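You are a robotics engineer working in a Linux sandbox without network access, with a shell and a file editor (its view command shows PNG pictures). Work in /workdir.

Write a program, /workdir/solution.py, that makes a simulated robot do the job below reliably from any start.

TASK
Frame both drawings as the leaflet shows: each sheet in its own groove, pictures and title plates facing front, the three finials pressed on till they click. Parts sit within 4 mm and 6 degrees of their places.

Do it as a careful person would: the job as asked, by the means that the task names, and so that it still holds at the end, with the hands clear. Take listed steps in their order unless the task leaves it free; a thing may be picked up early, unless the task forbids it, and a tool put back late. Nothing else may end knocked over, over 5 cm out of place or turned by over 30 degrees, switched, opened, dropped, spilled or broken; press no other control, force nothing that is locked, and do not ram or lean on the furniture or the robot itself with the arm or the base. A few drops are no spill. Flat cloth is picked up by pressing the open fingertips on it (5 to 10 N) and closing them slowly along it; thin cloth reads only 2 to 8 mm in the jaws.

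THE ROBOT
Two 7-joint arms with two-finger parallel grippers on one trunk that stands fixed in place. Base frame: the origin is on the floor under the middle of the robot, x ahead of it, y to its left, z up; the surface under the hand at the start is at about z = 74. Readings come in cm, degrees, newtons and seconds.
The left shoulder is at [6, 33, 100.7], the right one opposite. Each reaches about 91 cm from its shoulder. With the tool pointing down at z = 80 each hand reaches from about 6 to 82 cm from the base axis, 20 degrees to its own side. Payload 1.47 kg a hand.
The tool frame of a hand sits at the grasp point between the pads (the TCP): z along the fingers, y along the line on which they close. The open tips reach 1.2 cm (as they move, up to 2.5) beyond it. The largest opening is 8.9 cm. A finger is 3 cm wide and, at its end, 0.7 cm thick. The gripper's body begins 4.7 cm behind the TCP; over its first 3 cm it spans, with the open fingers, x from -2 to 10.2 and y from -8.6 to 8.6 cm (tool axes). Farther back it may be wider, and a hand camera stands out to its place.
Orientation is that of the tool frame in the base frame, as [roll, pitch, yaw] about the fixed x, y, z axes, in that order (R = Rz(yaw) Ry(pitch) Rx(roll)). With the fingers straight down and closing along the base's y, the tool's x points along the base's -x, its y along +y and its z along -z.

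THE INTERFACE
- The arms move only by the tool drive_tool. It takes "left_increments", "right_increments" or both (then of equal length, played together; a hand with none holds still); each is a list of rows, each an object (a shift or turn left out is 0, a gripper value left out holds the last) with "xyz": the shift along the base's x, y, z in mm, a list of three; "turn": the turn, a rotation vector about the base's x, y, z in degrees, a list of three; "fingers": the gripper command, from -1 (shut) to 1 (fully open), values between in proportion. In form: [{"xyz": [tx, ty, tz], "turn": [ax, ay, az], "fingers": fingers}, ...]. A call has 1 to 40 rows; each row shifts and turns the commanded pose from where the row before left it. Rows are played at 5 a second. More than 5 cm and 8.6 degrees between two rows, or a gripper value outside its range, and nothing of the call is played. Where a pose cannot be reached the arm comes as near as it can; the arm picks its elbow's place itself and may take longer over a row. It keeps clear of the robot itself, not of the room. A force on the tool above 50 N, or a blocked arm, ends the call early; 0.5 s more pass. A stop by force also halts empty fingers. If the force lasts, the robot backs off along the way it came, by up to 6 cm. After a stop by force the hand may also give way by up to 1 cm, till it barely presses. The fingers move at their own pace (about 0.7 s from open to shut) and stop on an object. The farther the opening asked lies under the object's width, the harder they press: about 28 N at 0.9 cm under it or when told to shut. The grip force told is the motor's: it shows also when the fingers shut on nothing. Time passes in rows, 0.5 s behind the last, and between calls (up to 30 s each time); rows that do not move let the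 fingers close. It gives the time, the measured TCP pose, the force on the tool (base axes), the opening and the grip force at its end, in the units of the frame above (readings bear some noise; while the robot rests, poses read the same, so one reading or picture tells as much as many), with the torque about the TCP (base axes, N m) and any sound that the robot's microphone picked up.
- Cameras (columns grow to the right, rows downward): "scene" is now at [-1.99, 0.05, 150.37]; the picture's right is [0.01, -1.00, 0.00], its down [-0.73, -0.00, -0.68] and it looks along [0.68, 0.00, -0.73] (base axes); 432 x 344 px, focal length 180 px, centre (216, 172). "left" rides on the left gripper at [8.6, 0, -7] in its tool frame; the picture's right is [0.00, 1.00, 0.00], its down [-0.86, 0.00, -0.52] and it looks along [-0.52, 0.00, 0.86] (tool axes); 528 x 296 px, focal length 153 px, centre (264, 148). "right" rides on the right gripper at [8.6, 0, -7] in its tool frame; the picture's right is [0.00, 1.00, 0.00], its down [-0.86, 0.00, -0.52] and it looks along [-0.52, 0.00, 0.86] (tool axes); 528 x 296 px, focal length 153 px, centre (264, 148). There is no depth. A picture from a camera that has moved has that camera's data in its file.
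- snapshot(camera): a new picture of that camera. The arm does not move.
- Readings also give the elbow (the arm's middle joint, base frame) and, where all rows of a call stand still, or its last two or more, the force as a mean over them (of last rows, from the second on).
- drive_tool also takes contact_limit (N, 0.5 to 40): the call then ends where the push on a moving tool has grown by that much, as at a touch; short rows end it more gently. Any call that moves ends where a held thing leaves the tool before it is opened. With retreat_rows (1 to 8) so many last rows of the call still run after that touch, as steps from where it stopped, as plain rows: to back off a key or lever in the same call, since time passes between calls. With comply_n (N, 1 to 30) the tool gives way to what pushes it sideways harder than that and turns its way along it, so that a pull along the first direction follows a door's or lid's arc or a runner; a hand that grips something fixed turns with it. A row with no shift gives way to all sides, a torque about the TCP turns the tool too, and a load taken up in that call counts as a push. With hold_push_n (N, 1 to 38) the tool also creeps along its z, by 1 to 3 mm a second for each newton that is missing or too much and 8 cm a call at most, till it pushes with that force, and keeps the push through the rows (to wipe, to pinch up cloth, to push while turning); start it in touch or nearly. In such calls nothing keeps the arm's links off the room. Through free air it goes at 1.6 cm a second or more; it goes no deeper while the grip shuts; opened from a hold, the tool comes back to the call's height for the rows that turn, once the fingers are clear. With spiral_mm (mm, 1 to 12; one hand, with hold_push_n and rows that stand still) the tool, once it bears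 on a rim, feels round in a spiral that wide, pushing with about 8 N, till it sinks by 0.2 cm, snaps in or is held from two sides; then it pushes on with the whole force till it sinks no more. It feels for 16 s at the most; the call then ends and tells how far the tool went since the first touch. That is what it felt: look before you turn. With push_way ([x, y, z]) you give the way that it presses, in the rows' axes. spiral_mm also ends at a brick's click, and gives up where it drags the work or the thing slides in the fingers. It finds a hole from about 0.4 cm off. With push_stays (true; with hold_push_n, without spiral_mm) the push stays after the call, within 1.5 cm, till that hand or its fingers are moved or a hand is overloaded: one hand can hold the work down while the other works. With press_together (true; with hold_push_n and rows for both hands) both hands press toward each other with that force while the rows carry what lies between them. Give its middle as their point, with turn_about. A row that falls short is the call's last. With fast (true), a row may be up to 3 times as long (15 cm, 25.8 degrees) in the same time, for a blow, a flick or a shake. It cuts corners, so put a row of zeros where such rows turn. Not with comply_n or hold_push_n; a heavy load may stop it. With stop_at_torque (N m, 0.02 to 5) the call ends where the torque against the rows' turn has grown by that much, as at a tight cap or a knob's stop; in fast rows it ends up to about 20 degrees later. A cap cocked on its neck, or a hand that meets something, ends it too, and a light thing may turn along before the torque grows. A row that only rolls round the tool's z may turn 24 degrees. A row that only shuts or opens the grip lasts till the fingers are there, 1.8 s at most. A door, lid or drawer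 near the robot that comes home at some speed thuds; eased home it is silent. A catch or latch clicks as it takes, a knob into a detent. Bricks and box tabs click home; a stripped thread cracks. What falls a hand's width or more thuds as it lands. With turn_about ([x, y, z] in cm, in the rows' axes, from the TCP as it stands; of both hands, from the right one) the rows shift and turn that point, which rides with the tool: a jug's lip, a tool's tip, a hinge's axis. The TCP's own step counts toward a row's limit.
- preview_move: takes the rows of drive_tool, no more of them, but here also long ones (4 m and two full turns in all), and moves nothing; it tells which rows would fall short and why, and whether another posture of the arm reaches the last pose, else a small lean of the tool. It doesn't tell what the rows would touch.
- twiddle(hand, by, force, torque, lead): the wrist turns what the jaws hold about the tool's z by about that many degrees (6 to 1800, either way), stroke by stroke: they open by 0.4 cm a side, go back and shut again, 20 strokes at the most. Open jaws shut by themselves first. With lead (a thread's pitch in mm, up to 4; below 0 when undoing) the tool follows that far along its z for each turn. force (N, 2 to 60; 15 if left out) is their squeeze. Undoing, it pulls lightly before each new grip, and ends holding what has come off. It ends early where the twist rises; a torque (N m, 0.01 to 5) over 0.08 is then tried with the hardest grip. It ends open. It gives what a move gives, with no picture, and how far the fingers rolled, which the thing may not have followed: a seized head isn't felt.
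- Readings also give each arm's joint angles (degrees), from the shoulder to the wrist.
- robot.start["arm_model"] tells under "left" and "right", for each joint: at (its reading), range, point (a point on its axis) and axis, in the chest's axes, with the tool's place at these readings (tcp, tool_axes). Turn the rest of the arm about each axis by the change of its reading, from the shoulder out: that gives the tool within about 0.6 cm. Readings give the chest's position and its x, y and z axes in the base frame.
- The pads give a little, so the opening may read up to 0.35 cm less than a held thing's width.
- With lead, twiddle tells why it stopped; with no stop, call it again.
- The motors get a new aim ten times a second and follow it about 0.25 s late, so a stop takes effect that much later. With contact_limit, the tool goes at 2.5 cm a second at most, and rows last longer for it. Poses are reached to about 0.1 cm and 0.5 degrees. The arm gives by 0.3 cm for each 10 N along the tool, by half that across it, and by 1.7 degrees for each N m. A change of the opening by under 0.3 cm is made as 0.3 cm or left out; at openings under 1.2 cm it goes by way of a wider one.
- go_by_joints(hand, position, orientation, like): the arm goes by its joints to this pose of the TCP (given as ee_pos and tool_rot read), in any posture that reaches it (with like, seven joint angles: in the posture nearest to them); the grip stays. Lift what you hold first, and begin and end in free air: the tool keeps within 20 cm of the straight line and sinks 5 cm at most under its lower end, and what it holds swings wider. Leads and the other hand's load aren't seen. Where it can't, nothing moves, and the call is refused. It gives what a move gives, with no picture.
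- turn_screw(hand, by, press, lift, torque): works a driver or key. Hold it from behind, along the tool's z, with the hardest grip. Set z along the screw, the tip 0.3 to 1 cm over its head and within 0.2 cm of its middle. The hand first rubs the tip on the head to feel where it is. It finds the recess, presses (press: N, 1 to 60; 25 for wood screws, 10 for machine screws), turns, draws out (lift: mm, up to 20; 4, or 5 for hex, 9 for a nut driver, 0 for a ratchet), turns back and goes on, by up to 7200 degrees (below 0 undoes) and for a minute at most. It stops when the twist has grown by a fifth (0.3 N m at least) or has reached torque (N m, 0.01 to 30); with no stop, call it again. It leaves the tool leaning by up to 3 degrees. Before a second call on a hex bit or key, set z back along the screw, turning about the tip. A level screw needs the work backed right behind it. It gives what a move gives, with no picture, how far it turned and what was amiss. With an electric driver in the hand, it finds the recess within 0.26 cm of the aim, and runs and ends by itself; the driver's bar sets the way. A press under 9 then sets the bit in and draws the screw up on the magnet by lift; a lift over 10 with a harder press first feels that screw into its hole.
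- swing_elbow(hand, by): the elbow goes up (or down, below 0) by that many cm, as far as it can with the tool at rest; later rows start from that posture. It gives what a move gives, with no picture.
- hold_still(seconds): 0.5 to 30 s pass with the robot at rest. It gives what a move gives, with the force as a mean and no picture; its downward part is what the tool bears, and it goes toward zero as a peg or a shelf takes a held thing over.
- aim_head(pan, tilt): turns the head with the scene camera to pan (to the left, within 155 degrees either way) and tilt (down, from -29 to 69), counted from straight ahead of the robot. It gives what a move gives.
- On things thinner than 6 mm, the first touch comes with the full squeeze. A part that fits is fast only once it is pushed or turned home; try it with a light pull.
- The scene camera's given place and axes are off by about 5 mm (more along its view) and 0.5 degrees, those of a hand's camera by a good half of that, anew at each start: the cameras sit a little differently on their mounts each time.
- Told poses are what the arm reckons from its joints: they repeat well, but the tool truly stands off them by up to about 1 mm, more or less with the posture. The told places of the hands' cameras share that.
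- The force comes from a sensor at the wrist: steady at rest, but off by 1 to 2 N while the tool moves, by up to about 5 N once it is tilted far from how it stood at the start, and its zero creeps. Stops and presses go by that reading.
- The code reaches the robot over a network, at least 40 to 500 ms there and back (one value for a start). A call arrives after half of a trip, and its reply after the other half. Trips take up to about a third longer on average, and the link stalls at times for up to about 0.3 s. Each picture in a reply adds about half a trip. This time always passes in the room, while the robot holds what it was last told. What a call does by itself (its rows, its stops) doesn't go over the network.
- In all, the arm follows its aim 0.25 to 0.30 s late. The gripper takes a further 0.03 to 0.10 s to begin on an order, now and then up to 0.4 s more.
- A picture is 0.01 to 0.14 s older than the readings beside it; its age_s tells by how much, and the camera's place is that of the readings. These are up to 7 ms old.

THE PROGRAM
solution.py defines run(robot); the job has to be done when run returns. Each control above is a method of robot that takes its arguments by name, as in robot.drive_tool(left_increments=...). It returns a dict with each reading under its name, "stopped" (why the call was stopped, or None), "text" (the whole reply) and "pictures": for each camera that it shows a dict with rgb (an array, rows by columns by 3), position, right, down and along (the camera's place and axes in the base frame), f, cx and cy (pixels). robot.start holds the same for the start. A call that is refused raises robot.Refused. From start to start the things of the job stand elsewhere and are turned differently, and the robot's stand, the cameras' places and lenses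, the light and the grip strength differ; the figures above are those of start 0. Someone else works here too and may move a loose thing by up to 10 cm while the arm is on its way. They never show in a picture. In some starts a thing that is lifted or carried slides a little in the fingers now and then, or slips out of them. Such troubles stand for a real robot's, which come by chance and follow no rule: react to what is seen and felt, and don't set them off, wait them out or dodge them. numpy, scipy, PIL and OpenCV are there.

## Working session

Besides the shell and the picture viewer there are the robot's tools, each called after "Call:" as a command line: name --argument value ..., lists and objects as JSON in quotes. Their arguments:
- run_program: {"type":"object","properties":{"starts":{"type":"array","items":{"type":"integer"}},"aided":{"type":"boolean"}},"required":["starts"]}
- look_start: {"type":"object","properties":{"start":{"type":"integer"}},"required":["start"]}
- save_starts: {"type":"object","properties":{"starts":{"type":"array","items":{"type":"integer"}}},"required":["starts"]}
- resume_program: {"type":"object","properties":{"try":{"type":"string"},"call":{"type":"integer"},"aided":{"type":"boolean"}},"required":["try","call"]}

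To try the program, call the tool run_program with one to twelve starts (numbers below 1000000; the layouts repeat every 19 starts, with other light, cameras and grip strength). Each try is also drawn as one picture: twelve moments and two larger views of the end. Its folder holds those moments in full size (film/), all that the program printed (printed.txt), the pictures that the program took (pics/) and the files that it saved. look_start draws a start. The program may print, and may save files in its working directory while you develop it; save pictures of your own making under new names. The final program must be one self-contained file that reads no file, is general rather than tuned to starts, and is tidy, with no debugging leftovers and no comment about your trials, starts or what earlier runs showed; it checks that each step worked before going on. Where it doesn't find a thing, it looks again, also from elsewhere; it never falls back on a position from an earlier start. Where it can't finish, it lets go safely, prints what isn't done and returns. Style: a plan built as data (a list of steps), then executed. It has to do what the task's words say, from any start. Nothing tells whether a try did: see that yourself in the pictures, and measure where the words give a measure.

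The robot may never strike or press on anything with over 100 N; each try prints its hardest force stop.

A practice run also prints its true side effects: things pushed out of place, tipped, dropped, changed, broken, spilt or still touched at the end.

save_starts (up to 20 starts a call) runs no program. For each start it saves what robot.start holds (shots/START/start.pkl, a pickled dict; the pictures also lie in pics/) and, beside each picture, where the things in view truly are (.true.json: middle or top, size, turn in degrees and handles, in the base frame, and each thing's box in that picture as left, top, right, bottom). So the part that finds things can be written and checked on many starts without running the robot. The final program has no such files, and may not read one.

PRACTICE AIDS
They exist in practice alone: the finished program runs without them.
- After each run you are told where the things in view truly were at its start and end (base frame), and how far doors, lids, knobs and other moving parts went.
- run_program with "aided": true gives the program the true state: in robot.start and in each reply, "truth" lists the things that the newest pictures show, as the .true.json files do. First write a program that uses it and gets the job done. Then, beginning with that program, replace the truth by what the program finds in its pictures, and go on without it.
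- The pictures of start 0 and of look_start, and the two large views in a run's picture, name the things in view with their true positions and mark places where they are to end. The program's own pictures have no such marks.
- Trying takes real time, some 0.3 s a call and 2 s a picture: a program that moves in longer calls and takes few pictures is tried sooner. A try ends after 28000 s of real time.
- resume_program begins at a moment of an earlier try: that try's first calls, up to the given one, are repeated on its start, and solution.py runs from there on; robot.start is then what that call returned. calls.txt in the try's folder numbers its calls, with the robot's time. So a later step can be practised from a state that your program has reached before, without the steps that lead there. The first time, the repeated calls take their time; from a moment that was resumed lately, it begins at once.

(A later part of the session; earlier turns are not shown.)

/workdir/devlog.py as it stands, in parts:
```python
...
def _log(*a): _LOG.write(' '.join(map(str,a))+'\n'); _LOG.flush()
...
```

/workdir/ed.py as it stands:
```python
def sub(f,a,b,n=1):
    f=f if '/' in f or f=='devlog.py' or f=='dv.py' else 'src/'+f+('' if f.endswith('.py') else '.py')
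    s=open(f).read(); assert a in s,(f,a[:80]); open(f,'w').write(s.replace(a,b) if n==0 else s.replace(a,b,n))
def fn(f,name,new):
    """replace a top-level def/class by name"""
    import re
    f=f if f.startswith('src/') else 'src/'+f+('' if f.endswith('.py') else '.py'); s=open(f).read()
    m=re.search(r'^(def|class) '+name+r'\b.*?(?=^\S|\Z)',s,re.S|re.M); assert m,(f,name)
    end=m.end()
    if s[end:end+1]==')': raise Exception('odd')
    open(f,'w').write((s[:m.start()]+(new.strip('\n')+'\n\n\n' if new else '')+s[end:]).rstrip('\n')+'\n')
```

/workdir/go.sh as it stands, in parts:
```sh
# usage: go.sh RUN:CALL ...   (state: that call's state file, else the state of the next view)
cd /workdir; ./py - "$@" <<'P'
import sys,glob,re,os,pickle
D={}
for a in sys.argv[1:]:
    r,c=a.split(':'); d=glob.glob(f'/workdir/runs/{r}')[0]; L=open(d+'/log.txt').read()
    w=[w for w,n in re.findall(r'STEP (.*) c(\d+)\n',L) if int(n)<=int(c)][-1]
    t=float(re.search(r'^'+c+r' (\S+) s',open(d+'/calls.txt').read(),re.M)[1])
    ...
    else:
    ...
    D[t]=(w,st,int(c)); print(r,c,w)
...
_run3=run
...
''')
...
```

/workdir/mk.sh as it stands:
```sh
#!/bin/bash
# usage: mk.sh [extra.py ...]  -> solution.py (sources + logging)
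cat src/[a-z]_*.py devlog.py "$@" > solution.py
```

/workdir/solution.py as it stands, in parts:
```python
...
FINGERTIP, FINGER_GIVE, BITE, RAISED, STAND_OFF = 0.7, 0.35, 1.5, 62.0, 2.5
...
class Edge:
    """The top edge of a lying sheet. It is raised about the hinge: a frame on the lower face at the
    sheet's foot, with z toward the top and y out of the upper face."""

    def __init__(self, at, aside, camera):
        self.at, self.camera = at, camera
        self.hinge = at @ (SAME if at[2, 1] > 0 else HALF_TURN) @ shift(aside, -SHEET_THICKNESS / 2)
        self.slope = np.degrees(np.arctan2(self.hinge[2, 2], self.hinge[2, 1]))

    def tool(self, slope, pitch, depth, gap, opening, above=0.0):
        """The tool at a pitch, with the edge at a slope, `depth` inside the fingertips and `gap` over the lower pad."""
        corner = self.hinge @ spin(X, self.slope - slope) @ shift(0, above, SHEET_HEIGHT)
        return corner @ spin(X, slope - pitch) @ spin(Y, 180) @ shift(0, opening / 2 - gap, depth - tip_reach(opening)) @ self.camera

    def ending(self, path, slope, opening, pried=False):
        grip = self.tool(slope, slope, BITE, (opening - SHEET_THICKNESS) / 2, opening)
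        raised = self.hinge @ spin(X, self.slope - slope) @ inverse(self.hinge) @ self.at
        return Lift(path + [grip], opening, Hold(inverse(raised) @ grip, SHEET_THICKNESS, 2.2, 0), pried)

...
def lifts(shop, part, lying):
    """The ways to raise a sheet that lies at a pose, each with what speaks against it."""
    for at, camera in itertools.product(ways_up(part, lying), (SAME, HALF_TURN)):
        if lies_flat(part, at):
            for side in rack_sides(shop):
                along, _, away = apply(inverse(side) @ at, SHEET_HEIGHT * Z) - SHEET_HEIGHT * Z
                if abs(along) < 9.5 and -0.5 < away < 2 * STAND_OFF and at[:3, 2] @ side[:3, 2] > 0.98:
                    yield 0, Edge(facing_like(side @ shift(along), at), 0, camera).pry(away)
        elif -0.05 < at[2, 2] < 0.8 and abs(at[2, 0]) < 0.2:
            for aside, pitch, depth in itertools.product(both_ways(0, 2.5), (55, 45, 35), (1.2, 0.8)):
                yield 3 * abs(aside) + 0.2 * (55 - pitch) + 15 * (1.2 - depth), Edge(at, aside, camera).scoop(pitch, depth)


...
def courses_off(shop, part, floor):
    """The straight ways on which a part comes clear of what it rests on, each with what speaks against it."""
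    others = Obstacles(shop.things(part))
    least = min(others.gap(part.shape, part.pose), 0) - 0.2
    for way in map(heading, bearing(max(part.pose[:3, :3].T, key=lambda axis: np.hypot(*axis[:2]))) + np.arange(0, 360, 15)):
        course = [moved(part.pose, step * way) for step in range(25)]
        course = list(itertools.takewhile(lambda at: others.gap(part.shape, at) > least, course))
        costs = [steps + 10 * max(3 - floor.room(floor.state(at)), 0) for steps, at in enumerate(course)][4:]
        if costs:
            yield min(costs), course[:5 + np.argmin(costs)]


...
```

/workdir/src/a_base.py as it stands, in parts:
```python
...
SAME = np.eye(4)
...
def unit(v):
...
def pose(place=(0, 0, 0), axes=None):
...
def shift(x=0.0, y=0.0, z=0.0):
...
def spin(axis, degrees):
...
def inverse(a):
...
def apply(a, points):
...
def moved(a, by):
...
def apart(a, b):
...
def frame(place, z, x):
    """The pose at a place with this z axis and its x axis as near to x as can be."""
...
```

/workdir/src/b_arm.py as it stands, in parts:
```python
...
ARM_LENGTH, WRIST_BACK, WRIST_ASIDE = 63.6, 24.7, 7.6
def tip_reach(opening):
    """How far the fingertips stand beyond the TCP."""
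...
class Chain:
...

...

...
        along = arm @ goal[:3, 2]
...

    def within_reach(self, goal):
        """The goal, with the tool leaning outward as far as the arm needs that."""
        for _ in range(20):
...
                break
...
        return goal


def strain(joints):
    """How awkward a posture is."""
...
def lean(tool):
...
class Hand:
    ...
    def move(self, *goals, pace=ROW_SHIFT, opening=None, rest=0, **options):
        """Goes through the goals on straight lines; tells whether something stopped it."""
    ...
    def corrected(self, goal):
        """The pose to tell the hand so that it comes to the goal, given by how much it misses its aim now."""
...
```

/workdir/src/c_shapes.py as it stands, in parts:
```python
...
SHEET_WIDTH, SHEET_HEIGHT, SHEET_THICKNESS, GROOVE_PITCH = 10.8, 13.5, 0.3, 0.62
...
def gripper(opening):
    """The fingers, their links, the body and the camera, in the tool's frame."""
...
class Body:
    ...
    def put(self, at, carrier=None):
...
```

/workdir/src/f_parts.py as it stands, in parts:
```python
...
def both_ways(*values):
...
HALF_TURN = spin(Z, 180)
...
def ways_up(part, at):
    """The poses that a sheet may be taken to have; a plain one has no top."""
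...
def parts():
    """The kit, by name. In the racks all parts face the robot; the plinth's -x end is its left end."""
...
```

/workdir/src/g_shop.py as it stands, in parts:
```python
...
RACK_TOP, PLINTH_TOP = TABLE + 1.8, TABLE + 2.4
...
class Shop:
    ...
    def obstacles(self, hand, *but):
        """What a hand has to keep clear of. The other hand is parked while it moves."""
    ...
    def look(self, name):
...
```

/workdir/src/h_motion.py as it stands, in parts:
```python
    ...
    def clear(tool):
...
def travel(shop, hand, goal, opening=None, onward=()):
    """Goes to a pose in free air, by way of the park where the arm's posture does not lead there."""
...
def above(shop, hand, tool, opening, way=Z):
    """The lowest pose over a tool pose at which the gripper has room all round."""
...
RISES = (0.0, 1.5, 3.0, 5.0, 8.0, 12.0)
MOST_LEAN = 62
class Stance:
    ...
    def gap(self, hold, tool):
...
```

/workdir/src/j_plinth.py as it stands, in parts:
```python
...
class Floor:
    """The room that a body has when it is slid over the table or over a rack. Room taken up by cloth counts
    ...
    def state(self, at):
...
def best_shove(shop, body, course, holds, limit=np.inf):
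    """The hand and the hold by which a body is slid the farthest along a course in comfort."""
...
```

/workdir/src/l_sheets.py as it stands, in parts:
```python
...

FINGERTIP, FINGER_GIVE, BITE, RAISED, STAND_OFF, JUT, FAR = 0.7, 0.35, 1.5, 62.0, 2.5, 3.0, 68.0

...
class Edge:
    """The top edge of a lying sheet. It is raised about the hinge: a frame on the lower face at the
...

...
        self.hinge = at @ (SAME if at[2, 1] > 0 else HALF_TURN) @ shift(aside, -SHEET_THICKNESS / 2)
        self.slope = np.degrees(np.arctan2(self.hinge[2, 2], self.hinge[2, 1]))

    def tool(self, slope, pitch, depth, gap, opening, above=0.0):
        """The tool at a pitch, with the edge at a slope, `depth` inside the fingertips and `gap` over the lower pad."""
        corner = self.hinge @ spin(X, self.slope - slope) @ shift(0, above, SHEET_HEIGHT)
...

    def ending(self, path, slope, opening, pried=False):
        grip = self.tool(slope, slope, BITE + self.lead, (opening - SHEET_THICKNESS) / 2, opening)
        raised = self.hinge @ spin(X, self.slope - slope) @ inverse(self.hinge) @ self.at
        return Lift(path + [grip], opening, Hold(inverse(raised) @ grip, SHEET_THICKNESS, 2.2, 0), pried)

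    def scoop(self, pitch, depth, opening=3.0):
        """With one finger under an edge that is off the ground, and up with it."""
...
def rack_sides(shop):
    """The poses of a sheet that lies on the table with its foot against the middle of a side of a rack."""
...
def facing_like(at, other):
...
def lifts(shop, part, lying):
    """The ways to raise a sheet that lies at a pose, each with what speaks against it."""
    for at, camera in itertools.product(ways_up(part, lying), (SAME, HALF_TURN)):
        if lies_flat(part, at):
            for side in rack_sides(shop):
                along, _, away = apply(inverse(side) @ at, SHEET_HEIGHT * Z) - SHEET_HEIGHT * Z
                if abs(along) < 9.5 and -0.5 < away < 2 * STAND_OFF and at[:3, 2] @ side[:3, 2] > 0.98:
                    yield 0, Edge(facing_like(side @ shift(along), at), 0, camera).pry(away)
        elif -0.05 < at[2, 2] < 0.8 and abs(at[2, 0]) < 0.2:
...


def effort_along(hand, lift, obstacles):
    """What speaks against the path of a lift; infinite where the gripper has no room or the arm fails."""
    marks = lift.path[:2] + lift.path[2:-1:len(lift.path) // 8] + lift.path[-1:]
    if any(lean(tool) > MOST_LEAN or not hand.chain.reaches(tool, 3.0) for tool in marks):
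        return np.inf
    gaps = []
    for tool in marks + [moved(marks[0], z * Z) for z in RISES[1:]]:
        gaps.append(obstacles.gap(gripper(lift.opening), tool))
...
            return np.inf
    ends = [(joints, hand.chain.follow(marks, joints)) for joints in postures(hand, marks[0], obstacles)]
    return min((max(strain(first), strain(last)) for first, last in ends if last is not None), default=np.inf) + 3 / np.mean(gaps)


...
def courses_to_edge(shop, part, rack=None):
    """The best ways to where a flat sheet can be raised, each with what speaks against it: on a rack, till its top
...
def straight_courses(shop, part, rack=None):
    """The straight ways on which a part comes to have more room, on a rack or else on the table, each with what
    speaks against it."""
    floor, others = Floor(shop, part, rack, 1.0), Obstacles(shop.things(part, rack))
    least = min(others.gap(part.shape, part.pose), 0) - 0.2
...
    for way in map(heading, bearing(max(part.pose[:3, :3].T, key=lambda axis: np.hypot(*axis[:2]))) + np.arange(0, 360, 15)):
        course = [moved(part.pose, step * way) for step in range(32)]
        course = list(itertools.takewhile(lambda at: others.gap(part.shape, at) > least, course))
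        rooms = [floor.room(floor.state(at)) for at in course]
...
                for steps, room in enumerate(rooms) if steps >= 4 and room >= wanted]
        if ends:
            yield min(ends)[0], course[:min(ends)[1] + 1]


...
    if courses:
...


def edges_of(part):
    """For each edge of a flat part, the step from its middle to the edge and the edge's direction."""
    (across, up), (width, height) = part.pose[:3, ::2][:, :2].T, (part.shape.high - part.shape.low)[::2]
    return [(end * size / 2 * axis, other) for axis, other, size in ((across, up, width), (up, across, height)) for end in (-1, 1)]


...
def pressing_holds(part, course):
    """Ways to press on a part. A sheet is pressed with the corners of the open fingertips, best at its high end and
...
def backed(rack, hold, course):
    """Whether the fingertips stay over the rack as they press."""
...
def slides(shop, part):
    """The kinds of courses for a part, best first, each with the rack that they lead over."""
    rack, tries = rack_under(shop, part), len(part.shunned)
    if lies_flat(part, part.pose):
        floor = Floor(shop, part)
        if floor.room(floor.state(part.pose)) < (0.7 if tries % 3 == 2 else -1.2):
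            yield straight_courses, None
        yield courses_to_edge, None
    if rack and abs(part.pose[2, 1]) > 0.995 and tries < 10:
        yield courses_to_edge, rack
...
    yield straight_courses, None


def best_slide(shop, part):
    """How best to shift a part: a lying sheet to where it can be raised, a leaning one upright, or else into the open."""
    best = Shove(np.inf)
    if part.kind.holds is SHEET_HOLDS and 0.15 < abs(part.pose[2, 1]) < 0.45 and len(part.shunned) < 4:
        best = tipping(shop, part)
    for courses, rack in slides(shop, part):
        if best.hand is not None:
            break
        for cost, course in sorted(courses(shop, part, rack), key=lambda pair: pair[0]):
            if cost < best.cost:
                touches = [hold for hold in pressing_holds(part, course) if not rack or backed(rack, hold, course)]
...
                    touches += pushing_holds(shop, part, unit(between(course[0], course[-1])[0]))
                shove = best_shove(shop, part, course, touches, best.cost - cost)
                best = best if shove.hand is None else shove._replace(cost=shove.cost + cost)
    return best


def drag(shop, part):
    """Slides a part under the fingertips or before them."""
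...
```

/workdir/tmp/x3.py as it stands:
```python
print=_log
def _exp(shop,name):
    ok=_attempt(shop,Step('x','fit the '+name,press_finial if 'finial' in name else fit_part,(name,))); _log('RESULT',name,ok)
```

```bash
cd /workdir && ./py - <<'E'
from ed import *
sub('l_sheets','''    sheet's foot, with z toward the top and y out of the upper face."""

    def __init__(self, at, aside, camera):
        self.at, self.camera = at, camera
''','''    sheet's foot, with z toward the top and y out of the upper face. The tool may be skewed in the plane of its pads."""

    def __init__(self, at, aside, camera, skew=0):
        self.at, self.camera, self.skew = at, camera, skew
        self.lead = 1.5 * abs(np.sin(np.radians(skew)))
''')
sub('l_sheets','''        return corner @ spin(X, slope - pitch) @ spin(Y, 180) @ shift(0, opening / 2 - gap, depth - tip_reach(opening)) @ self.camera
''','''        tips = corner @ spin(X, slope - pitch) @ spin(Y, 180) @ shift(0, opening / 2 - gap, depth - self.lead)
        return tips @ spin(Y, self.skew) @ shift(z=-tip_reach(opening)) @ self.camera
''')
sub('l_sheets','grip = self.tool(slope, slope, BITE, (opening','grip = self.tool(slope, slope, BITE + self.lead, (opening')
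sub('l_sheets','''            for aside, pitch, depth in itertools.product(both_ways(0, 2.5), (55, 45, 35), (1.2, 0.8)):
                yield 3 * abs(aside) + 0.2 * (55 - pitch) + 15 * (1.2 - depth), Edge(at, aside, camera).scoop(pitch, depth)
''','''            for aside, skew, pitch, depth in itertools.product(both_ways(0, 2.5), both_ways(0, 18, 35), (55, 45, 35), (1.2, 0.8)):
                cost = 3 * abs(aside) + 0.3 * abs(skew) + 0.2 * abs(45 - pitch) + 15 * (1.2 - depth)
                yield cost, Edge(at, aside, camera, skew).scoop(pitch, depth)
''')
sub('l_sheets','''    gaps = []
    for tool in marks + [moved(marks[0], z * Z) for z in RISES[1:]]:
        gaps.append(obstacles.gap(gripper(lift.opening), tool))
        if gaps[-1] < 0.1 or lean(tool) > MOST_LEAN:
            return np.inf
''','''    if any(lean(tool) > MOST_LEAN or not hand.chain.reaches(tool) for tool in marks):
        return np.inf
    gaps = []
    for tool in marks + [moved(marks[0], z * Z) for z in RISES[1:]]:
        gaps.append(obstacles.gap(gripper(lift.opening), tool))
        if gaps[-1] < 0.1:
            return np.inf
''')
sub('b_arm','''    def within_reach(self, goal):
        """The goal, with the tool leaning outward as far as the arm needs that."""
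        for _ in range(20):
            arm = apply(goal, -WRIST_BACK * Z) - self.points[0]
            along = arm @ goal[:3, 2]
            if np.hypot(along, np.sqrt(arm @ arm - along ** 2) - WRIST_ASIDE) < ARM_LENGTH:
                break
            goal = pose(goal[:3, 3], (spin(np.cross(arm, Z), 1.5) @ goal)[:3, :3])
        return goal
''','''    def span(self, goal):
        """The way from the shoulder to the wrist."""
        return apply(goal, -WRIST_BACK * Z) - self.points[0]

    def reaches(self, goal, stretch=0.0):
        arm = self.span(goal)
        along = arm @ goal[:3, 2]
        return np.hypot(along, np.sqrt(arm @ arm - along ** 2) - WRIST_ASIDE) < ARM_LENGTH + stretch

    def within_reach(self, goal):
        """The goal, with the tool leaning outward as far as the arm needs that."""
        for _ in range(20):
            if self.reaches(goal):
                break
            goal = pose(goal[:3, 3], (spin(np.cross(self.span(goal), Z), 1.5) @ goal)[:3, :3])
        return goal
''')
sub('l_sheets','not hand.chain.reaches(tool) for','not hand.chain.reaches(tool, 3.0) for')
sub('l_sheets','''    wanted = np.clip(floor.room(floor.state(part.pose)) + 0.5, 0.3 if rack else -np.inf, 3)
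''','''    wanted = np.clip(floor.room(floor.state(part.pose)) + 0.5, *((0.3, None) if rack else (None, 3)))
''')
sub('l_sheets','for step in range(25)]','for step in range(32)]')
sub('l_sheets','''        ends = [(steps + 10 * max(3 - room, 0), steps) for steps, room in enumerate(rooms) if steps >= 4 and room >= wanted]
''','''        ends = [(steps + 10 * max(3 - room, 0) + max(part.middle[0] + steps * way[0] - FAR, 0), steps)
                for steps, room in enumerate(rooms) if steps >= 4 and room >= wanted]
''')
sub('l_sheets','STAND_OFF, JUT = 0.7, 0.35, 1.5, 62.0, 2.5, 3.0','STAND_OFF, JUT, FAR = 0.7, 0.35, 1.5, 62.0, 2.5, 3.0, 68.0')
sub('l_sheets','def edges_of(part):','''def courses_onto(shop, part, rack):
    """The straight ways for a sheet further onto a rack, if it can be brought to be raised from there."""
    courses, lying = sorted(straight_courses(shop, part, rack), key=lambda pair: pair[0]), part.pose
    if courses:
        middle = np.r_[apply(courses[0][1][-1], part.shape.middle)[:2], RACK_TOP + SHEET_THICKNESS / 2]
        part.put(frame(middle, unit(lying[:3, 2] * (1, 1, 0)), lying[:3, 0] * (1, 1, 0)) @ pose(-part.shape.middle))
        courses *= any(cost < np.inf for cost, _ in courses_to_edge(shop, part, rack))
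        part.put(lying)
    return courses


def edges_of(part):''')
sub('l_sheets','''    if rack and tries < 6:
        yield straight_courses, rack''','''    if rack and tries < 8:
        yield courses_onto, rack''')
sub('l_sheets','if part.shape.flat and courses is straight_courses:','if part.shape.flat and courses is not courses_to_edge:')
E
sed -n '/^def frame/,/^def /p' src/a_base.py; ./py t/w1.py "[('066_start97',n,'left pane') for n in (75,79)]+[('066_start103',n,'left backing') for n in (46,49)]"
```

```text
def frame(place, z, x):
    """The pose at a place with this z axis and its x axis as near to x as can be."""
    z = unit(z)
    x = unit(x - z * np.dot(x, z))
    return pose(place, np.column_stack([x, np.cross(z, x), z]))


def pointing_down(place, camera_side, lean=0.0):
066_start97 75 [69.22 39.65 75.98] [-0. -1.  0.] left 56 press 8.9 lean 8 9 then lift 9 ('left', 45) 64s
066_start97 79 [77.92 51.1  75.3 ] [ 0.18 -0.98  0.01] left 77 push 0.0 lean 15 10 then lift inf None 7s
066_start103 46 [77.78 29.07 75.87] [-0.  1. -0.] left 66 push 0.0 lean 0 10 then lift inf None 68s
066_start103 49 [77.68 38.86 75.19] [ 0.19  0.98 -0.01] left 107 push 0.0 lean 15 7 then lift inf None 11s
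```

View /workdir/tmp/m.png

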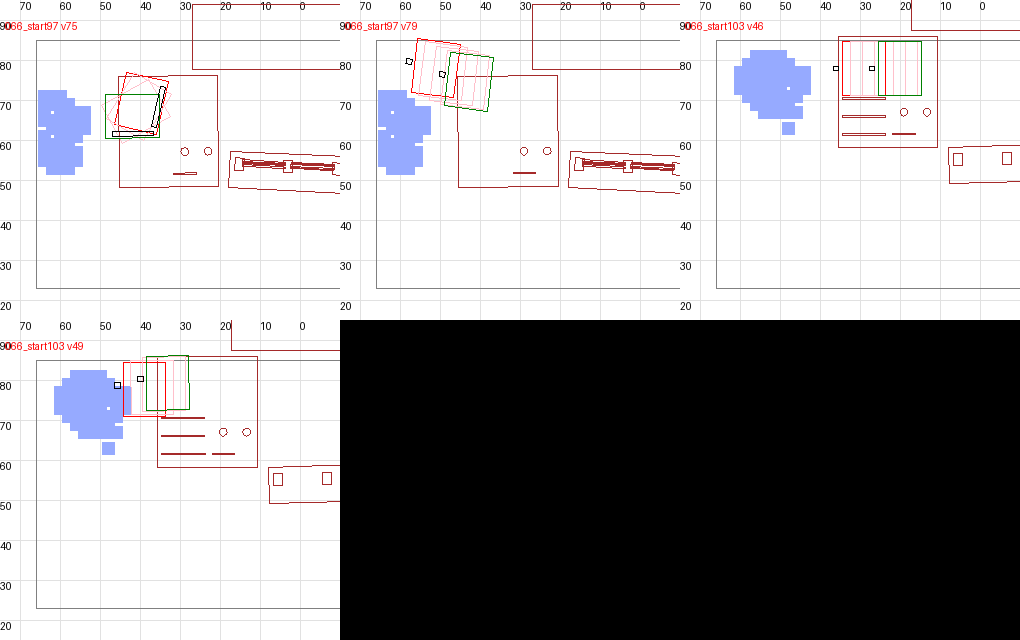

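```bash
cd /workdir && ./py t/w2.py && ./go.sh 066_start97:292 066_start103:181
```

```text
at [77.78 29.07 75.87]
inf [81.85 26.87 75.87] -180 6 
inf [81.84 29.87 75.87] -180 6 
34 [78.75 31.89 75.87] 90 16 192 140 inf None
34 [79.06 31.56 75.87] -90 15 192 152 inf None
inf [82.18 27.19 75.87] 0 21 
inf [82.18 27.19 75.87] 0 21 
inf [82.17 30.19 75.87] 0 21 
inf [82.17 30.19 75.87] 0 21 
33 [79.09 14.16 75.87] -90 24 192 132 inf None
33 [78.78 14.49 75.87] 90 25 192 160 inf None
39 [79.06 31.56 75.87] -90 28 192 124 inf None
35 [76.09 14.15 75.87] -90 25 192 132 inf None
35 [75.78 14.48 75.87] 90 29 192 160 inf None
37 [79.09 14.16 75.87] -90 39 192 132 inf None
39 [76.09 14.15 75.87] -90 41 192 132 inf None
at [77.78 20.07 75.87]
inf [81.85 26.87 75.87] -180 9 
inf [81.84 29.87 75.87] -180 12 
32 [75.78 14.48 75.87] 90 14 192 168 72.17420562986955 ('left', 14, 5.0, 25.000000000000004)
31 [78.78 14.49 75.87] 90 12 192 160 82.35997562372673 ('left', 7, 8.9, 8.000000000000071)
37 [78.75 31.89 75.87] 90 18 192 152 91.3799971168122 ('left', 10, 8.9, 25.000000000000004)
33 [76.09 14.15 75.87] -90 17 192 152 82.67705212569093 ('left', 10, 8.9, 8.000000000000071)
32 [79.09 14.16 75.87] -90 17 192 160 81.96795600714877 ('left', 10, 8.9, 8.000000000000071)
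38 [79.06 31.56 75.87] -90 22 192 160 89.21298192796824 ('left', 10, 5.0, 8.000000000000071)
inf [82.18 27.19 75.87] 0 21 
inf [82.18 27.19 75.87] 0 25 
inf [82.17 30.19 75.87] 0 24 
inf [82.17 30.19 75.87] 0 28 
42 [79.06 31.56 75.87] -90 29 192 132 98.2759562822113 ('left', 4, 8.9, 8.000000000000071)
39 [76.09 14.15 75.87] -90 25 192 160 92.32588471463582 ('left', 4, 8.9, 8.000000000000071)
38 [79.09 14.16 75.87] -90 24 192 160 91.53784123637494 ('left', 4, 8.9, 8.000000000000071)
066_start97 292 fit the left pane
066_start103 181 fit the left backing
```

Call:
resume_program --try "066_start97" --call 292 --aided true

```text
start 97: the program ran to its end; ended at 569 s after 59 calls; force stops 0; side effects: none; picture: runs/067_start97/film.png
truly, at the start (base frame, cm): frame plinth middle [57.7, -1.2, 75.2], turned -174.0 degrees; end post middle [64.0, 29.0, 82.9], turned -90.0 degrees; middle post middle [64.0, 23.2, 82.9], turned -90.0 degrees; end post middle [64.0, -23.0, 82.9], turned 90.0 degrees; glazing pane middle [60.5, 39.0, 81.1], turned -90.0 degrees; window mount middle [55.8, 39.0, 81.2], turned -90.0 degrees; pot study middle [51.5, 39.0, 81.1], turned -90.0 degrees; backing board middle [65.0, 39.0, 81.1], turned -90.0 degrees; gold title plate middle [51.5, 29.0, 76.4], turned -90.0 degrees; glazing pane middle [60.5, -33.0, 81.1], turned -90.0 degrees; window mount middle [55.8, -33.0, 81.2], turned -90.0 degrees; leaf study middle [51.5, -33.0, 81.1], turned -90.0 degrees; backing board middle [65.0, -33.0, 81.1], turned -90.0 degrees; silver title plate middle [51.5, -23.0, 76.4], turned -90.0 degrees; top rail middle [62.0, -17.1, 77.2], turned 0.0 degrees; finial middle [57.0, 29.0, 77.3], turned -90.0 degrees
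truly, at the end (base frame, cm): frame plinth middle [51.9, 3.1, 75.2], turned -93.0 degrees; end post middle [53.9, 15.3, 83.5], turned -93.0 degrees; middle post middle [53.3, 3.0, 83.5], turned -93.0 degrees; end post middle [52.8, -9.2, 83.5], turned 87.0 degrees; glazing pane middle [52.7, 9.1, 83.2], turned 87.0 degrees; window mount middle [53.3, 9.1, 83.2], turned -93.0 degrees; pot study middle [53.9, 9.3, 83.2], turned -93.0 degrees; backing board middle [54.5, 9.1, 83.2], turned -93.0 degrees; gold title plate middle [51.5, 29.0, 76.4], turned -90.0 degrees; glazing pane middle [60.5, -33.0, 81.1], turned -90.0 degrees; window mount middle [52.7, -3.1, 83.2], turned -93.0 degrees; leaf study middle [53.4, -3.0, 83.2], turned -93.0 degrees; backing board middle [54.0, -3.1, 83.2], turned -93.0 degrees; silver title plate middle [51.5, -23.0, 76.4], turned -90.0 degrees; top rail middle [62.0, -17.1, 77.2], turned 0.0 degrees; finial middle [57.0, -23.0, 77.3], turned -90.0 degrees
```

Call:
resume_program --try "066_start103" --call 181 --aided true

```text
start 103: the program ran to its end; ended at 753 s after 130 calls; force stops 0; side effects: none; picture: runs/068_start103/film.png
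truly, at the start (base frame, cm): frame plinth middle [68.9, -17.1, 75.2], turned -3.0 degrees; end post middle [74.0, 19.0, 82.9], turned -90.0 degrees; middle post middle [74.0, 13.2, 82.9], turned -90.0 degrees; end post middle [74.0, -33.0, 82.9], turned 90.0 degrees; glazing pane middle [70.5, 29.0, 81.1], turned -90.0 degrees; window mount middle [65.8, 29.0, 81.2], turned -90.0 degrees; pot study middle [61.5, 29.0, 81.1], turned -90.0 degrees; backing board middle [75.0, 29.0, 81.1], turned -90.0 degrees; gold title plate middle [61.5, 19.0, 76.4], turned -90.0 degrees; glazing pane middle [70.5, -43.0, 81.1], turned -90.0 degrees; window mount middle [65.8, -43.0, 81.2], turned -90.0 degrees; leaf study middle [61.5, -43.0, 81.1], turned -90.0 degrees; backing board middle [75.0, -43.0, 81.1], turned -90.0 degrees; silver title plate middle [61.5, -33.0, 76.4], turned -90.0 degrees; top rail middle [72.0, -27.1, 77.2], turned 0.0 degrees; finial middle [67.0, 19.0, 77.3], turned -90.0 degrees
truly, at the end (base frame, cm): frame plinth middle [54.1, -6.8, 75.2], turned -89.0 degrees; end post middle [55.1, 5.4, 83.5], turned -89.0 degrees; middle post middle [55.5, -6.8, 83.5], turned -88.0 degrees; end post middle [55.8, -19.0, 83.5], turned 92.0 degrees; glazing pane middle [70.2, 29.0, 81.1], turned -90.0 degrees; window mount middle [65.7, 29.0, 81.1], turned -90.0 degrees; pot study middle [61.5, 29.0, 81.1], turned -90.0 degrees; backing board middle [76.4, 17.4, 75.9], turned -171.0 degrees; gold title plate middle [61.5, 19.0, 76.4], turned -90.0 degrees; glazing pane middle [70.5, -43.0, 81.1], turned -90.0 degrees; window mount middle [65.8, -43.0, 81.2], turned -90.0 degrees; leaf study middle [61.5, -43.0, 81.1], turned -90.0 degrees; backing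 board middle [75.0, -43.0, 81.1], turned -90.0 degrees; silver title plate middle [61.5, -33.0, 76.4], turned -90.0 degrees; top rail middle [72.0, -27.1, 77.2], turned 0.0 degrees; finial middle [67.0, 19.0, 77.3], turned -90.0 degrees
```

```bash
cd /workdir; for r in 067 068; do grep -v '^   c\|best_way_round\|resemblance\|find_stand\|anchor\|stripes\|presence\|^calls\|choose_carry F\|best_lift.*inf' runs/$r*/log.txt | sed 's/  */ /g; s/left backing //' | cut -c1-120 | head -48; echo; done
```

```text
STEP fit the left pane c292
 inspect left pane True err [ 0.09 -0.11 0.16] yaw 0.3 tilt 90 [0.8s]
 best_lift [69.01 41.7 76.06] 9.9 left pry False lean 35 [1.5s]
 best_lift [69.02 41.68 76.06] 9.9 left pry False lean 35 [1.4s]
 best_lift [66.01 41.67 76.06] 7.9 left pry False lean 45 [1.1s]
 best_lift [66.02 41.66 76.06] 7.9 left pry False lean 45 [1.1s]
 best_lift [62.01 41.64 76.06] 8.1 left pry False lean 45 [1.3s]
 best_lift [62.02 41.63 76.06] 8.1 left pry False lean 45 [1.3s]
 best_lift [51.92 39.86 76.06] 53.2 left pry False lean 48 [6.9s]
 best_lift [58.01 41.62 76.06] 8.4 left pry False lean 45 [1.5s]
 best_lift [69.14 24.3 76.06] 11.0 left pry False lean 35 [1.3s]
 best_lift [58.02 41.6 76.06] 8.4 left pry False lean 45 [1.5s]
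 best_lift [69.02 41.68 76.06] 9.9 left pry False lean 35 [1.5s]
 best_lift [55.01 41.59 76.06] 9.7 left pry False lean 35 [1.8s]
 best_lift [69.15 24.28 76.06] 11.0 left pry False lean 35 [1.4s]
 best_lift [66.14 24.27 76.06] 14.7 left pry False lean 35 [1.6s]
 best_lift [55.02 41.58 76.06] 9.7 left pry False lean 35 [1.8s]
 best_lift [66.02 41.66 76.06] 7.9 left pry False lean 45 [1.2s]
 best_lift [66.15 24.26 76.06] 14.7 left pry False lean 35 [1.7s]
 best_lift [62.02 41.63 76.06] 8.1 left pry False lean 45 [1.4s]
 best_lift [51.94 39.87 76.06] 53.1 left pry False lean 48 [7.1s]
 best_lift [51.94 39.87 76.06] 53.1 left pry False lean 48 [6.7s]
 best_lift [58.02 41.6 76.06] 8.4 left pry False lean 45 [1.4s]
 best_lift [69.15 24.28 76.06] 11.0 left pry False lean 35 [1.2s]
 best_lift [55.02 41.58 76.06] 9.7 left pry False lean 35 [1.6s]
 best_lift [66.15 24.26 76.06] 14.7 left pry False lean 35 [1.5s]
 best_slide left cost 56 press op 8.9 lean 8 by [3.25 7.25 0. ] [56.9s]
 drag [66.01 41.67 76.06] -90 [57.2s]
 inspect left pane True err [ 0.15 -0.14 0.12] yaw 0.4 tilt 90 [0.7s]
 best_lift [65.65 41.86 76.02] 9.5 left pry False lean 45 [1.4s]
 choose_carry left cost 9.5 hold 0 w 0.3 cam -180 lean 28 -> 87 0 False LIFT op 3.0 [1.4s]
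fit the left pane: the left pane could not be raised
 REGAIN
 hunt left pane 0.75 [65.72 40.16 75.84] up [-0. 1. 0.] [4.6s]
 inspect left pane True err [ 0.12 -0.14 -0.06] yaw 0.2 tilt 90 [5.3s]
 best_lift [65.72 40.16 75.84] 8.1 left pry False lean 45 [1.4s]
 choose_carry left cost 8.1 hold 0 w 0.3 cam 1 lean 28 -> -93 0 False LIFT op 3.0 [1.4s]
 measure left pane moved in tool [ 0.09 -0.03 0.94 -0.02 0.54 -0.1 ] over seat [ 0.1 -0. 15.94 0.17 -0.65] err [ 0.01 0.
 measure left pane moved in tool [ 0.1 0.02 -0.03 -0. -0.7 0.1 ] over seat [-0.02 0.05 14.69 0.06 0.55] err [ 0.06 -0.01
 insert left pane height 0.69 [0.6s]
 seated left pane share 0.72 len 24 off [0. 0.28 0.02] 0.3
RESULT left pane True

STEP fit the c181
 inspect True err [-0.05 0.04 0.02] yaw 0.2 tilt 90 [0.9s]
 best_lift [78.97 31.65 75.92] 25.1 left pry False lean 39 [2.2s]
 best_lift [78.91 31.69 75.92] 25.1 left pry False lean 39 [2.4s]
 best_lift [79. 14.25 75.92] 26.7 left pry False lean 48 [2.7s]
 best_lift [78.94 14.29 75.92] 26.8 left pry False lean 48 [2.8s]
 best_lift [78.91 31.69 75.92] 25.1 left pry False lean 39 [2.3s]
 best_lift [76. 14.24 75.92] 27.6 left pry False lean 48 [3.4s]
 best_lift [75.94 14.29 75.92] 27.6 left pry False lean 48 [3.2s]
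 best_lift [78.94 14.29 75.92] 26.8 left pry False lean 48 [2.7s]
 best_lift [75.94 14.29 75.92] 27.6 left pry False lean 48 [3.2s]
 best_lift [78.94 31.67 75.95] 25.1 left pry False lean 39 [2.3s]
 best_slide left cost 69 push op 0.0 lean 0 by [ 0.03 -9. 0. ] [60.9s]
 drag [77.88 20.14 75.92] -180 [61.1s]
 hunt 0.92 [77.86 26.77 75.91] up [ 0. 1. -0.] [4.4s]
 inspect True err [-0.04 0.07 0.01] yaw 0.3 tilt 90 [5.2s]
 best_lift [79.05 31.67 75.91] 25.2 left pry False lean 39 [2.5s]
 best_lift [78.79 31.54 75.91] 24.4 left pry False lean 48 [2.3s]
 best_lift [78.83 14.14 75.91] 26.8 left pry False lean 48 [2.5s]
 best_lift [79.09 14.27 75.91] 26.7 left pry False lean 48 [2.7s]
 best_lift [75.83 14.13 75.91] 27.7 left pry False lean 48 [3.0s]
 best_lift [76.09 14.26 75.91] 27.6 left pry False lean 48 [3.4s]
 best_lift [79.05 31.67 75.91] 25.2 left pry False lean 39 [2.6s]
 best_lift [79.09 14.27 75.91] 26.7 left pry False lean 48 [2.6s]
 best_lift [76.09 14.26 75.91] 27.6 left pry False lean 48 [3.2s]
 best_lift [78.92 31.6 75.95] 25.1 left pry False lean 48 [2.4s]
 best_slide left cost 50 push op 0.0 lean 15 by [1.27 4.84 0. ] [61.2s]
 drag [79.13 31.61 75.91] -180 [61.3s]
 hunt 0.85 [77.81 31.19 75.92] up [0. 1. 0.] [4.0s]
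 inspect True err [-0.09 0.09 0.02] yaw -0.1 tilt 90 [4.9s]
 best_lift [78.85 31.86 75.92] 27.7 left pry False lean 39 [2.8s]
 best_lift [78.93 31.71 75.92] 27.8 left pry False lean 39 [2.7s]
 best_lift [78.85 31.86 75.92] 27.7 left pry False lean 39 [2.3s]
 best_lift [78.97 14.31 75.92] 24.1 left pry False lean 48 [2.1s]
 best_lift [78.89 14.46 75.92] 24.2 left pry False lean 48 [2.2s]
 best_lift [75.97 14.3 75.92] 25.0 left pry False lean 48 [2.6s]
 best_lift [75.89 14.46 75.92] 25.1 left pry False lean 48 [2.4s]
 best_lift [78.89 14.46 75.92] 24.2 left pry False lean 48 [2.4s]
 best_lift [75.89 14.46 75.92] 25.1 left pry False lean 48 [3.0s]
 best_lift [78.89 31.79 75.95] 27.8 left pry False lean 39 [2.7s]
 best_slide left cost 89 press op 5.0 lean 25 by [ 2.38 -6.58 0. ] [61.7s]
 drag [80.18 24.61 75.92] -175 [61.8s]
 hunt 0.69 [80.23 24.63 75.91] up [-0. 1. 0.] [4.3s]
 inspect True err [-0.17 0.03 0.01] yaw 0.5 tilt 90 [6.0s]
 best_lift [78.93 32.14 75.91] 25.0 left pry False lean 39 [2.6s]
 best_lift [78.85 31.43 75.91] 24.6 left pry False lean 48 [2.4s]
 best_lift [78.89 14.03 75.91] 26.7 left pry False lean 48 [3.0s]
 best_lift [78.97 14.74 75.91] 26.8 left pry False lean 48 [3.0s]
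```

```bash
cd /workdir && grep -v 'best_way_round\|resemblance\|find_stand\|anchor\|stripes\|presence\|^calls\|choose_carry F\|best_lift' runs/068*/log.txt | sed 's/  */ /g; s/left backing //; s/ \[[0-9.]*s\]//' | awk '/best_slide/{n=7} n>0{print; n--; next} /inspect|hunt|fit the|RESULT/{print}' | cut -c1-130 | head -90; echo; sed -n '/LIFT op/,/REGAIN/p' runs/067*/log.txt | head -12 | cut -c1-140
```

```text
STEP fit the c181
 inspect True err [-0.05 0.04 0.02] yaw 0.2 tilt 90
 best_slide left cost 69 push op 0.0 lean 0 by [ 0.03 -9. 0. ]
 c189 t355.4 drive l n21 [77.77, 36.05, 81.46] F [0.1, 1.0, -0.1] op 0.0 
 c190 t358.8 drive l n13 [77.76, 36.1, 78.16] F [0.0, 1.0, 0.2] op 0.0 stopped in row 13 (left hand): the force on t 
 c191 t359.9 drive l n2 [77.76, 36.08, 78.28] F [0.2, 1.0, -0.4] op 0.0 
 c192 t362.2 drive l n19 [77.77, 33.03, 78.28] F [0.2, 0.7, -0.2] op 0.0 stopped in row 8 (left hand): the force on th 
 c193 t363.2 drive l n1 [77.75, 33.05, 79.68] F [0.0, 0.8, -0.6] op 0.0 
 c194 t364.9 drive l n1 [77.76, 33.11, 82.65] F [0.3, 0.8, -0.2] op 0.0 
 hunt 0.92 [77.86 26.77 75.91] up [ 0. 1. -0.]
 inspect True err [-0.04 0.07 0.01] yaw 0.3 tilt 90
 best_slide left cost 50 push op 0.0 lean 15 by [1.27 4.84 0. ]
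 c202 t409.1 drive l n19 [78.59, 19.93, 82.61] F [0.3, 0.8, -0.7] op 0.0 
 c203 t412.8 drive l n15 [78.75, 19.91, 78.54] F [0.5, 1.0, -0.7] op 0.0 stopped in row 15 (left hand): the force on t 
 c204 t414.0 drive l n2 [78.75, 19.92, 78.61] F [0.2, 0.9, -1.0] op 0.0 
 c205 t416.9 drive l n11 [80.01, 25.1, 78.59] F [0.3, 0.8, -0.9] op 0.0 
 c206 t417.9 drive l n1 [80.11, 25.1, 80.24] F [0.4, 0.7, -0.5] op 0.0 
 c207 t418.9 drive l n1 [80.04, 25.0, 83.17] F [0.6, 0.3, -0.4] op 0.0 
 hunt 0.85 [77.81 31.19 75.92] up [0. 1. 0.]
 inspect True err [-0.09 0.09 0.02] yaw -0.1 tilt 90
 best_slide left cost 89 press op 5.0 lean 25 by [ 2.38 -6.58 0. ]
 c215 t463.7 drive l n24 [81.77, 31.68, 81.74] F [0.5, 0.5, -1.2] op 5.01 
 c216 t466.8 drive l n17 [81.84, 31.58, 78.8] F [0.7, 0.6, -1.0] op 5.01 stopped in row 12 (left hand): the force on t 
 c217 t471.4 drive l n19 [84.48, 25.02, 78.76] F [-1.2, 3.1, 5.7] op 5.07 
 c218 t472.5 drive l n1 [84.32, 24.78, 79.68] F [0.7, 0.4, -1.1] op 5.01 
 c219 t474.5 drive l n5 [84.31, 24.78, 99.6] F [0.5, 0.3, -1.7] op 5.01 
 drag [80.18 24.61 75.92] -175
 hunt 0.69 [80.23 24.63 75.91] up [-0. 1. 0.]
 inspect True err [-0.17 0.03 0.01] yaw 0.5 tilt 90
 best_slide left cost 92 press op 5.0 lean 8 by [-10.98 -17.18 0. ]
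 c230 t530.6 drive l n20 [79.87, 24.41, 81.54] F [0.2, 0.7, -0.7] op 5.01 
 c231 t533.6 drive l n17 [79.95, 24.44, 78.58] F [0.2, 0.4, 0.1] op 5.01 stopped in row 12 (left hand): the force on t 
 c232 t540.6 drive l n31 [75.88, 14.53, 78.54] F [1.1, 3.3, 5.1] op 5.04 
 c233 t541.7 drive l n1 [75.72, 14.3, 79.52] F [0.2, 1.0, -0.3] op 5.01 
 c234 t543.4 drive l n1 [75.65, 14.39, 82.45] F [0.1, 0.9, -0.1] op 5.01 
 drag [75.97 14.74 75.91] 90
 hunt 0.72 [76.62 14.71 75.9 ] up [-0. 1. -0.]
 inspect True err [-0.08 0.01 -0. ] yaw -0.1 tilt 90
fit the left backing: the could not be raised
 inspect True err [0. 0.07 0.01] yaw -0.3 tilt 90
fit the left backing: the could not be raised
 inspect True err [-0.05 0.01 -0.02] yaw 0.0 tilt 90
fit the left backing: the could not be raised
 hunt 0.72 [76.38 16.64 75.9 ] up [-0. 1. -0.]
 inspect True err [-0.02 0.04 0. ] yaw -0.1 tilt 90
fit the left backing: the could not be raised
RESULT False

 choose_carry left cost 9.5 hold 0 w 0.3 cam -180 lean 28 -> 87 0 False LIFT op 3.0 [1.4s]
   c312 t488.1 drive l n15 [65.41, 51.26, 79.92] F [0.3, -0.3, 0.5] op 2.99  
   c313 t489.1 drive l n2 [65.42, 51.25, 79.95] F [0.2, -0.2, 0.5] op 2.99  
   c314 t491.8 drive l n10 [65.6, 48.58, 77.7] F [0.3, 0.4, 0.0] op 2.99  
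   c315 t498.7 drive l n30 [65.62, 41.9, 88.85] F [0.1, 0.1, 0.1] op 2.99  thud
   c316 t499.6 drive l n1 [65.63, 41.65, 88.62] F [0.1, -0.2, 0.2] op 2.99  
   c317 t500.8 drive l n1 [65.62, 41.65, 88.62] F [0.0, -0.2, 0.2] op 0.0  
   c318 t502.5 drive l n5 [65.61, 41.76, 91.68] F [-0.1, 0.0, 0.3] op 2.99  
fit the left pane: the left pane could not be raised
 REGAIN
 choose_carry left cost 8.1 hold 0 w 0.3 cam 1 lean 28 -> -93 0 False LIFT op 3.0 [1.4s]
   c330 t533.4 drive l n33 [65.57, 49.58, 79.93] F [0.4, 0.1, 0.2] op 2.97  
```

```bash
cd /workdir && grep -A9 'LIFT op' runs/068*/log.txt | grep -v "REGAIN\|could not\|^--" | sed 's/  */ /g; s/ \[[0-9.]*s\]//' | cut -c1-170; grep -B1 'LIFT op' runs/068*/log.txt | grep best_lift; sed -n '/^def tip_reach/,/^def /p' src/*.py | head -8
```

```text
 choose_carry left cost 50.3 hold 0 w 0.3 cam -7 lean 44 -> -88 35 False LIFT op 3.0
 c245 t579.4 drive l n22 [74.3, 5.43, 81.13] F [0.3, -0.9, -2.0] op 3.0 
 c246 t580.5 drive l n2 [74.3, 5.45, 81.11] F [0.4, -0.9, -1.9] op 3.0 
 c247 t583.2 drive l n10 [73.99, 7.15, 78.26] F [0.1, -0.8, -2.1] op 3.0 
 c248 t590.1 drive l n30 [72.91, 13.53, 89.62] F [0.4, -0.8, -2.0] op 3.0 
 c249 t591.4 drive l n2 [72.72, 14.28, 88.3] F [0.2, -0.5, -1.9] op 3.0 
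 c250 t592.7 drive l n1 [72.73, 14.27, 88.31] F [0.3, -0.6, -1.8] op 0.0 
 c251 t594.3 drive l n5 [72.72, 14.29, 91.27] F [0.3, -0.7, -2.1] op 3.0 
 choose_carry left cost 29.3 hold 0 w 0.3 cam 172 lean 44 -> 92 35 False LIFT op 3.0
 c264 t625.5 drive l n9 [76.54, 6.4, 80.67] F [0.2, -0.7, -2.2] op 2.97 
 c265 t626.6 drive l n2 [76.52, 6.49, 80.65] F [0.2, -0.8, -2.1] op 2.97 
 c266 t629.3 drive l n10 [76.38, 8.15, 77.87] F [0.4, -1.1, -2.2] op 2.97 
 c267 t636.2 drive l n30 [75.2, 14.58, 89.25] F [0.2, -0.7, -2.0] op 2.97 
 c268 t638.2 drive l n2 [75.12, 15.05, 88.36] F [0.3, -0.7, -1.8] op 2.97 
 c269 t639.2 drive l n1 [75.12, 15.05, 88.37] F [0.2, -0.6, -1.9] op 0.0 
 c270 t641.1 drive l n5 [75.1, 15.08, 91.35] F [0.3, -0.7, -2.2] op 3.0 
 choose_carry left cost 32.2 hold 0 w 0.3 cam -9 lean 44 -> -88 35 False LIFT op 3.0
 c283 t680.1 drive l n22 [76.39, 7.01, 80.67] F [-0.1, -0.9, -1.9] op 2.97 
 c284 t681.2 drive l n2 [76.39, 7.02, 80.68] F [-0.1, -1.1, -2.1] op 2.97 
 c285 t683.9 drive l n10 [76.06, 9.02, 77.84] F [0.2, -1.3, -1.9] op 2.97 
 c286 t690.9 drive l n30 [75.08, 15.29, 89.2] F [0.3, -1.0, -2.1] op 2.97 
 c287 t692.0 drive l n2 [74.97, 15.9, 88.27] F [0.3, -0.8, -1.9] op 2.97 
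 c288 t693.3 drive l n1 [74.97, 15.91, 88.27] F [0.4, -0.9, -1.9] op 0.0 
 c289 t695.0 drive l n5 [75.03, 15.89, 91.34] F [-0.1, -0.9, -2.1] op 3.0 
 choose_carry left cost 25.8 hold 0 w 0.3 cam 171 lean 44 -> 92 35 False LIFT op 3.0
 c301 t727.7 drive l n9 [76.22, 7.93, 80.62] F [0.3, -1.4, -2.0] op 2.97 
 c302 t728.8 drive l n2 [76.22, 7.91, 80.62] F [0.3, -1.5, -2.0] op 2.97 
 c303 t731.5 drive l n10 [76.05, 9.83, 77.83] F [0.0, -1.4, -2.0] op 2.97 
 c304 t738.4 drive l n30 [74.97, 16.2, 89.23] F [0.4, -1.1, -2.1] op 2.97 
 c305 t739.5 drive l n2 [74.9, 16.77, 88.3] F [0.2, -1.2, -2.0] op 2.97 
 c306 t740.8 drive l n1 [74.89, 16.76, 88.28] F [0.1, -1.2, -2.0] op 0.0 
 c307 t742.5 drive l n5 [74.87, 16.77, 91.33] F [0.0, -1.1, -2.2] op 3.0 
 best_lift [76.62 14.71 75.9 ] 50.3 left pry False lean 48 [2.6s]
 best_lift [76.6  15.07 75.91] 29.3 left pry False lean 48 [2.8s]
 best_lift [76.45 15.81 75.88] 32.2 left pry False lean 48 [3.2s]
 best_lift [76.38 16.64 75.9 ] 25.8 left pry False lean 48 [2.1s]
def tip_reach(opening):
    """How far the fingertips stand beyond the TCP."""
    return float(np.interp(opening, [0, 1, 2, 3, 4, 6, 7.5, 8.9], [2.45, 2.52, 2.54, 2.5, 2.42, 2.13, 1.76, 1.24]))


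class Chain:
    """The joints of one arm, to tell beforehand what it reaches."""
```

```bash
cd /workdir && cat > tmp/x6.py <<'E'
print=_log
def _true(shop,hand,part,key):
    v=shop.look(hand.side); c=[t for t in v.truth if key in t['name'] and np.linalg.norm(np.array(t['centre'])-part.middle)<9]
    return c[0] if c else None
def _put(part,t): part.put(pose(t['centre'])@spin(Z,t['yaw'])@spin(X,t['tilt'])@pose(-part.shape.middle))
def _bring(shop,part,goal):
    floor=Floor(shop,part,shop.racks['left'],0.1); _,course=next(floor.courses([floor.state(goal)]))
    s=best_shove(shop,part,course,[h for h in pressing_holds(part,course) if backed(shop.racks['left'],h,course)])
    global best_slide; keep=best_slide; best_slide=lambda *a:s
    try: drag(shop,part)
    finally: best_slide=keep
    part.shunned.clear()
def _exp(shop,name):
    part=shop.parts[name]; hand=shop.hands['left']; key=_KEY
    _put(part,_true(shop,hand,part,key))
    side=rack_sides(shop)[1]
    at=min(ways_up(part,part.pose),key=lambda a:-a[1,2])
    def goal():
        at=max(ways_up(part,part.pose),key=lambda a:a[1,2]); return facing_like(side@shift(_AL*np.sign(side[0,0]),0,JUT-SHEET_HEIGHT),at)@inverse(at)@part.pose
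    for skew,pitch,depth in _TRY:
        if apart(part.pose,goal())[0]>1.3 or apart(part.pose,goal())[1]>8:
            _bring(shop,part,goal()); _put(part,_true(shop,hand,part,key))
        at=max(ways_up(part,part.pose),key=lambda a:a[1,2]); obs=shop.obstacles(hand,part)
        c=[(effort_along(hand,l,obs),i,l) for i,l in enumerate(Edge(at,0,cam,s).scoop(pitch,depth) for cam in (SAME,HALF_TURN) for s in {skew,-skew})]
        cost,_,lift=min(c)
        if cost==np.inf: _log('EXP',skew,pitch,depth,'infeasible'); continue
        path=lift.path; m0=part.middle
        travel(shop,hand,above(shop,hand,moved(path[0],-3*Z),lift.opening),lift.opening,path[1::8]+path[-1:])
        hand.move(path[0],rest=1); hand.move(hand.corrected(path[1]),pace=0.4,rest=1,contact_limit=5)
        told=[*map(hand.corrected,path)]; o=[]
        for a,b in ((1,2),(2,3),(3,4),(4,6),(6,8),(8,11)):
            hand.move(*told[a:b],pace=0.6,rest=1,contact_limit=4); t=_true(shop,hand,part,key)
            if t:
                d=np.array(t['centre'])-m0; sl=np.degrees(np.arcsin(np.clip(d[2]/6.75,-1,1))); o.append(f"{sl:.0f}/{-d[1]-6.75*(1-np.cos(np.radians(sl))):.1f}")
        _log('EXP',skew,pitch,depth,m0,' '.join(o))
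        hand.move(*told[10:0:-1],told[0],pace=0.8,contact_limit=6); hand.move(above(shop,hand,hand.aim,3.0))
        _put(part,_true(shop,hand,part,key))
_KEY='pane'; _AL=3
_TRY=[(0,45,1.2),(0,35,1.2),(0,55,1.2),(35,45,1.2),(35,35,1.2),(18,45,1.2),(0,35,1.7),(0,30,1.8),(18,35,1.7),(35,35,1.7)]
E
X=tmp/x6.py ./go.sh 066_start97:292
```

```text
066_start97 292 fit the left pane
```

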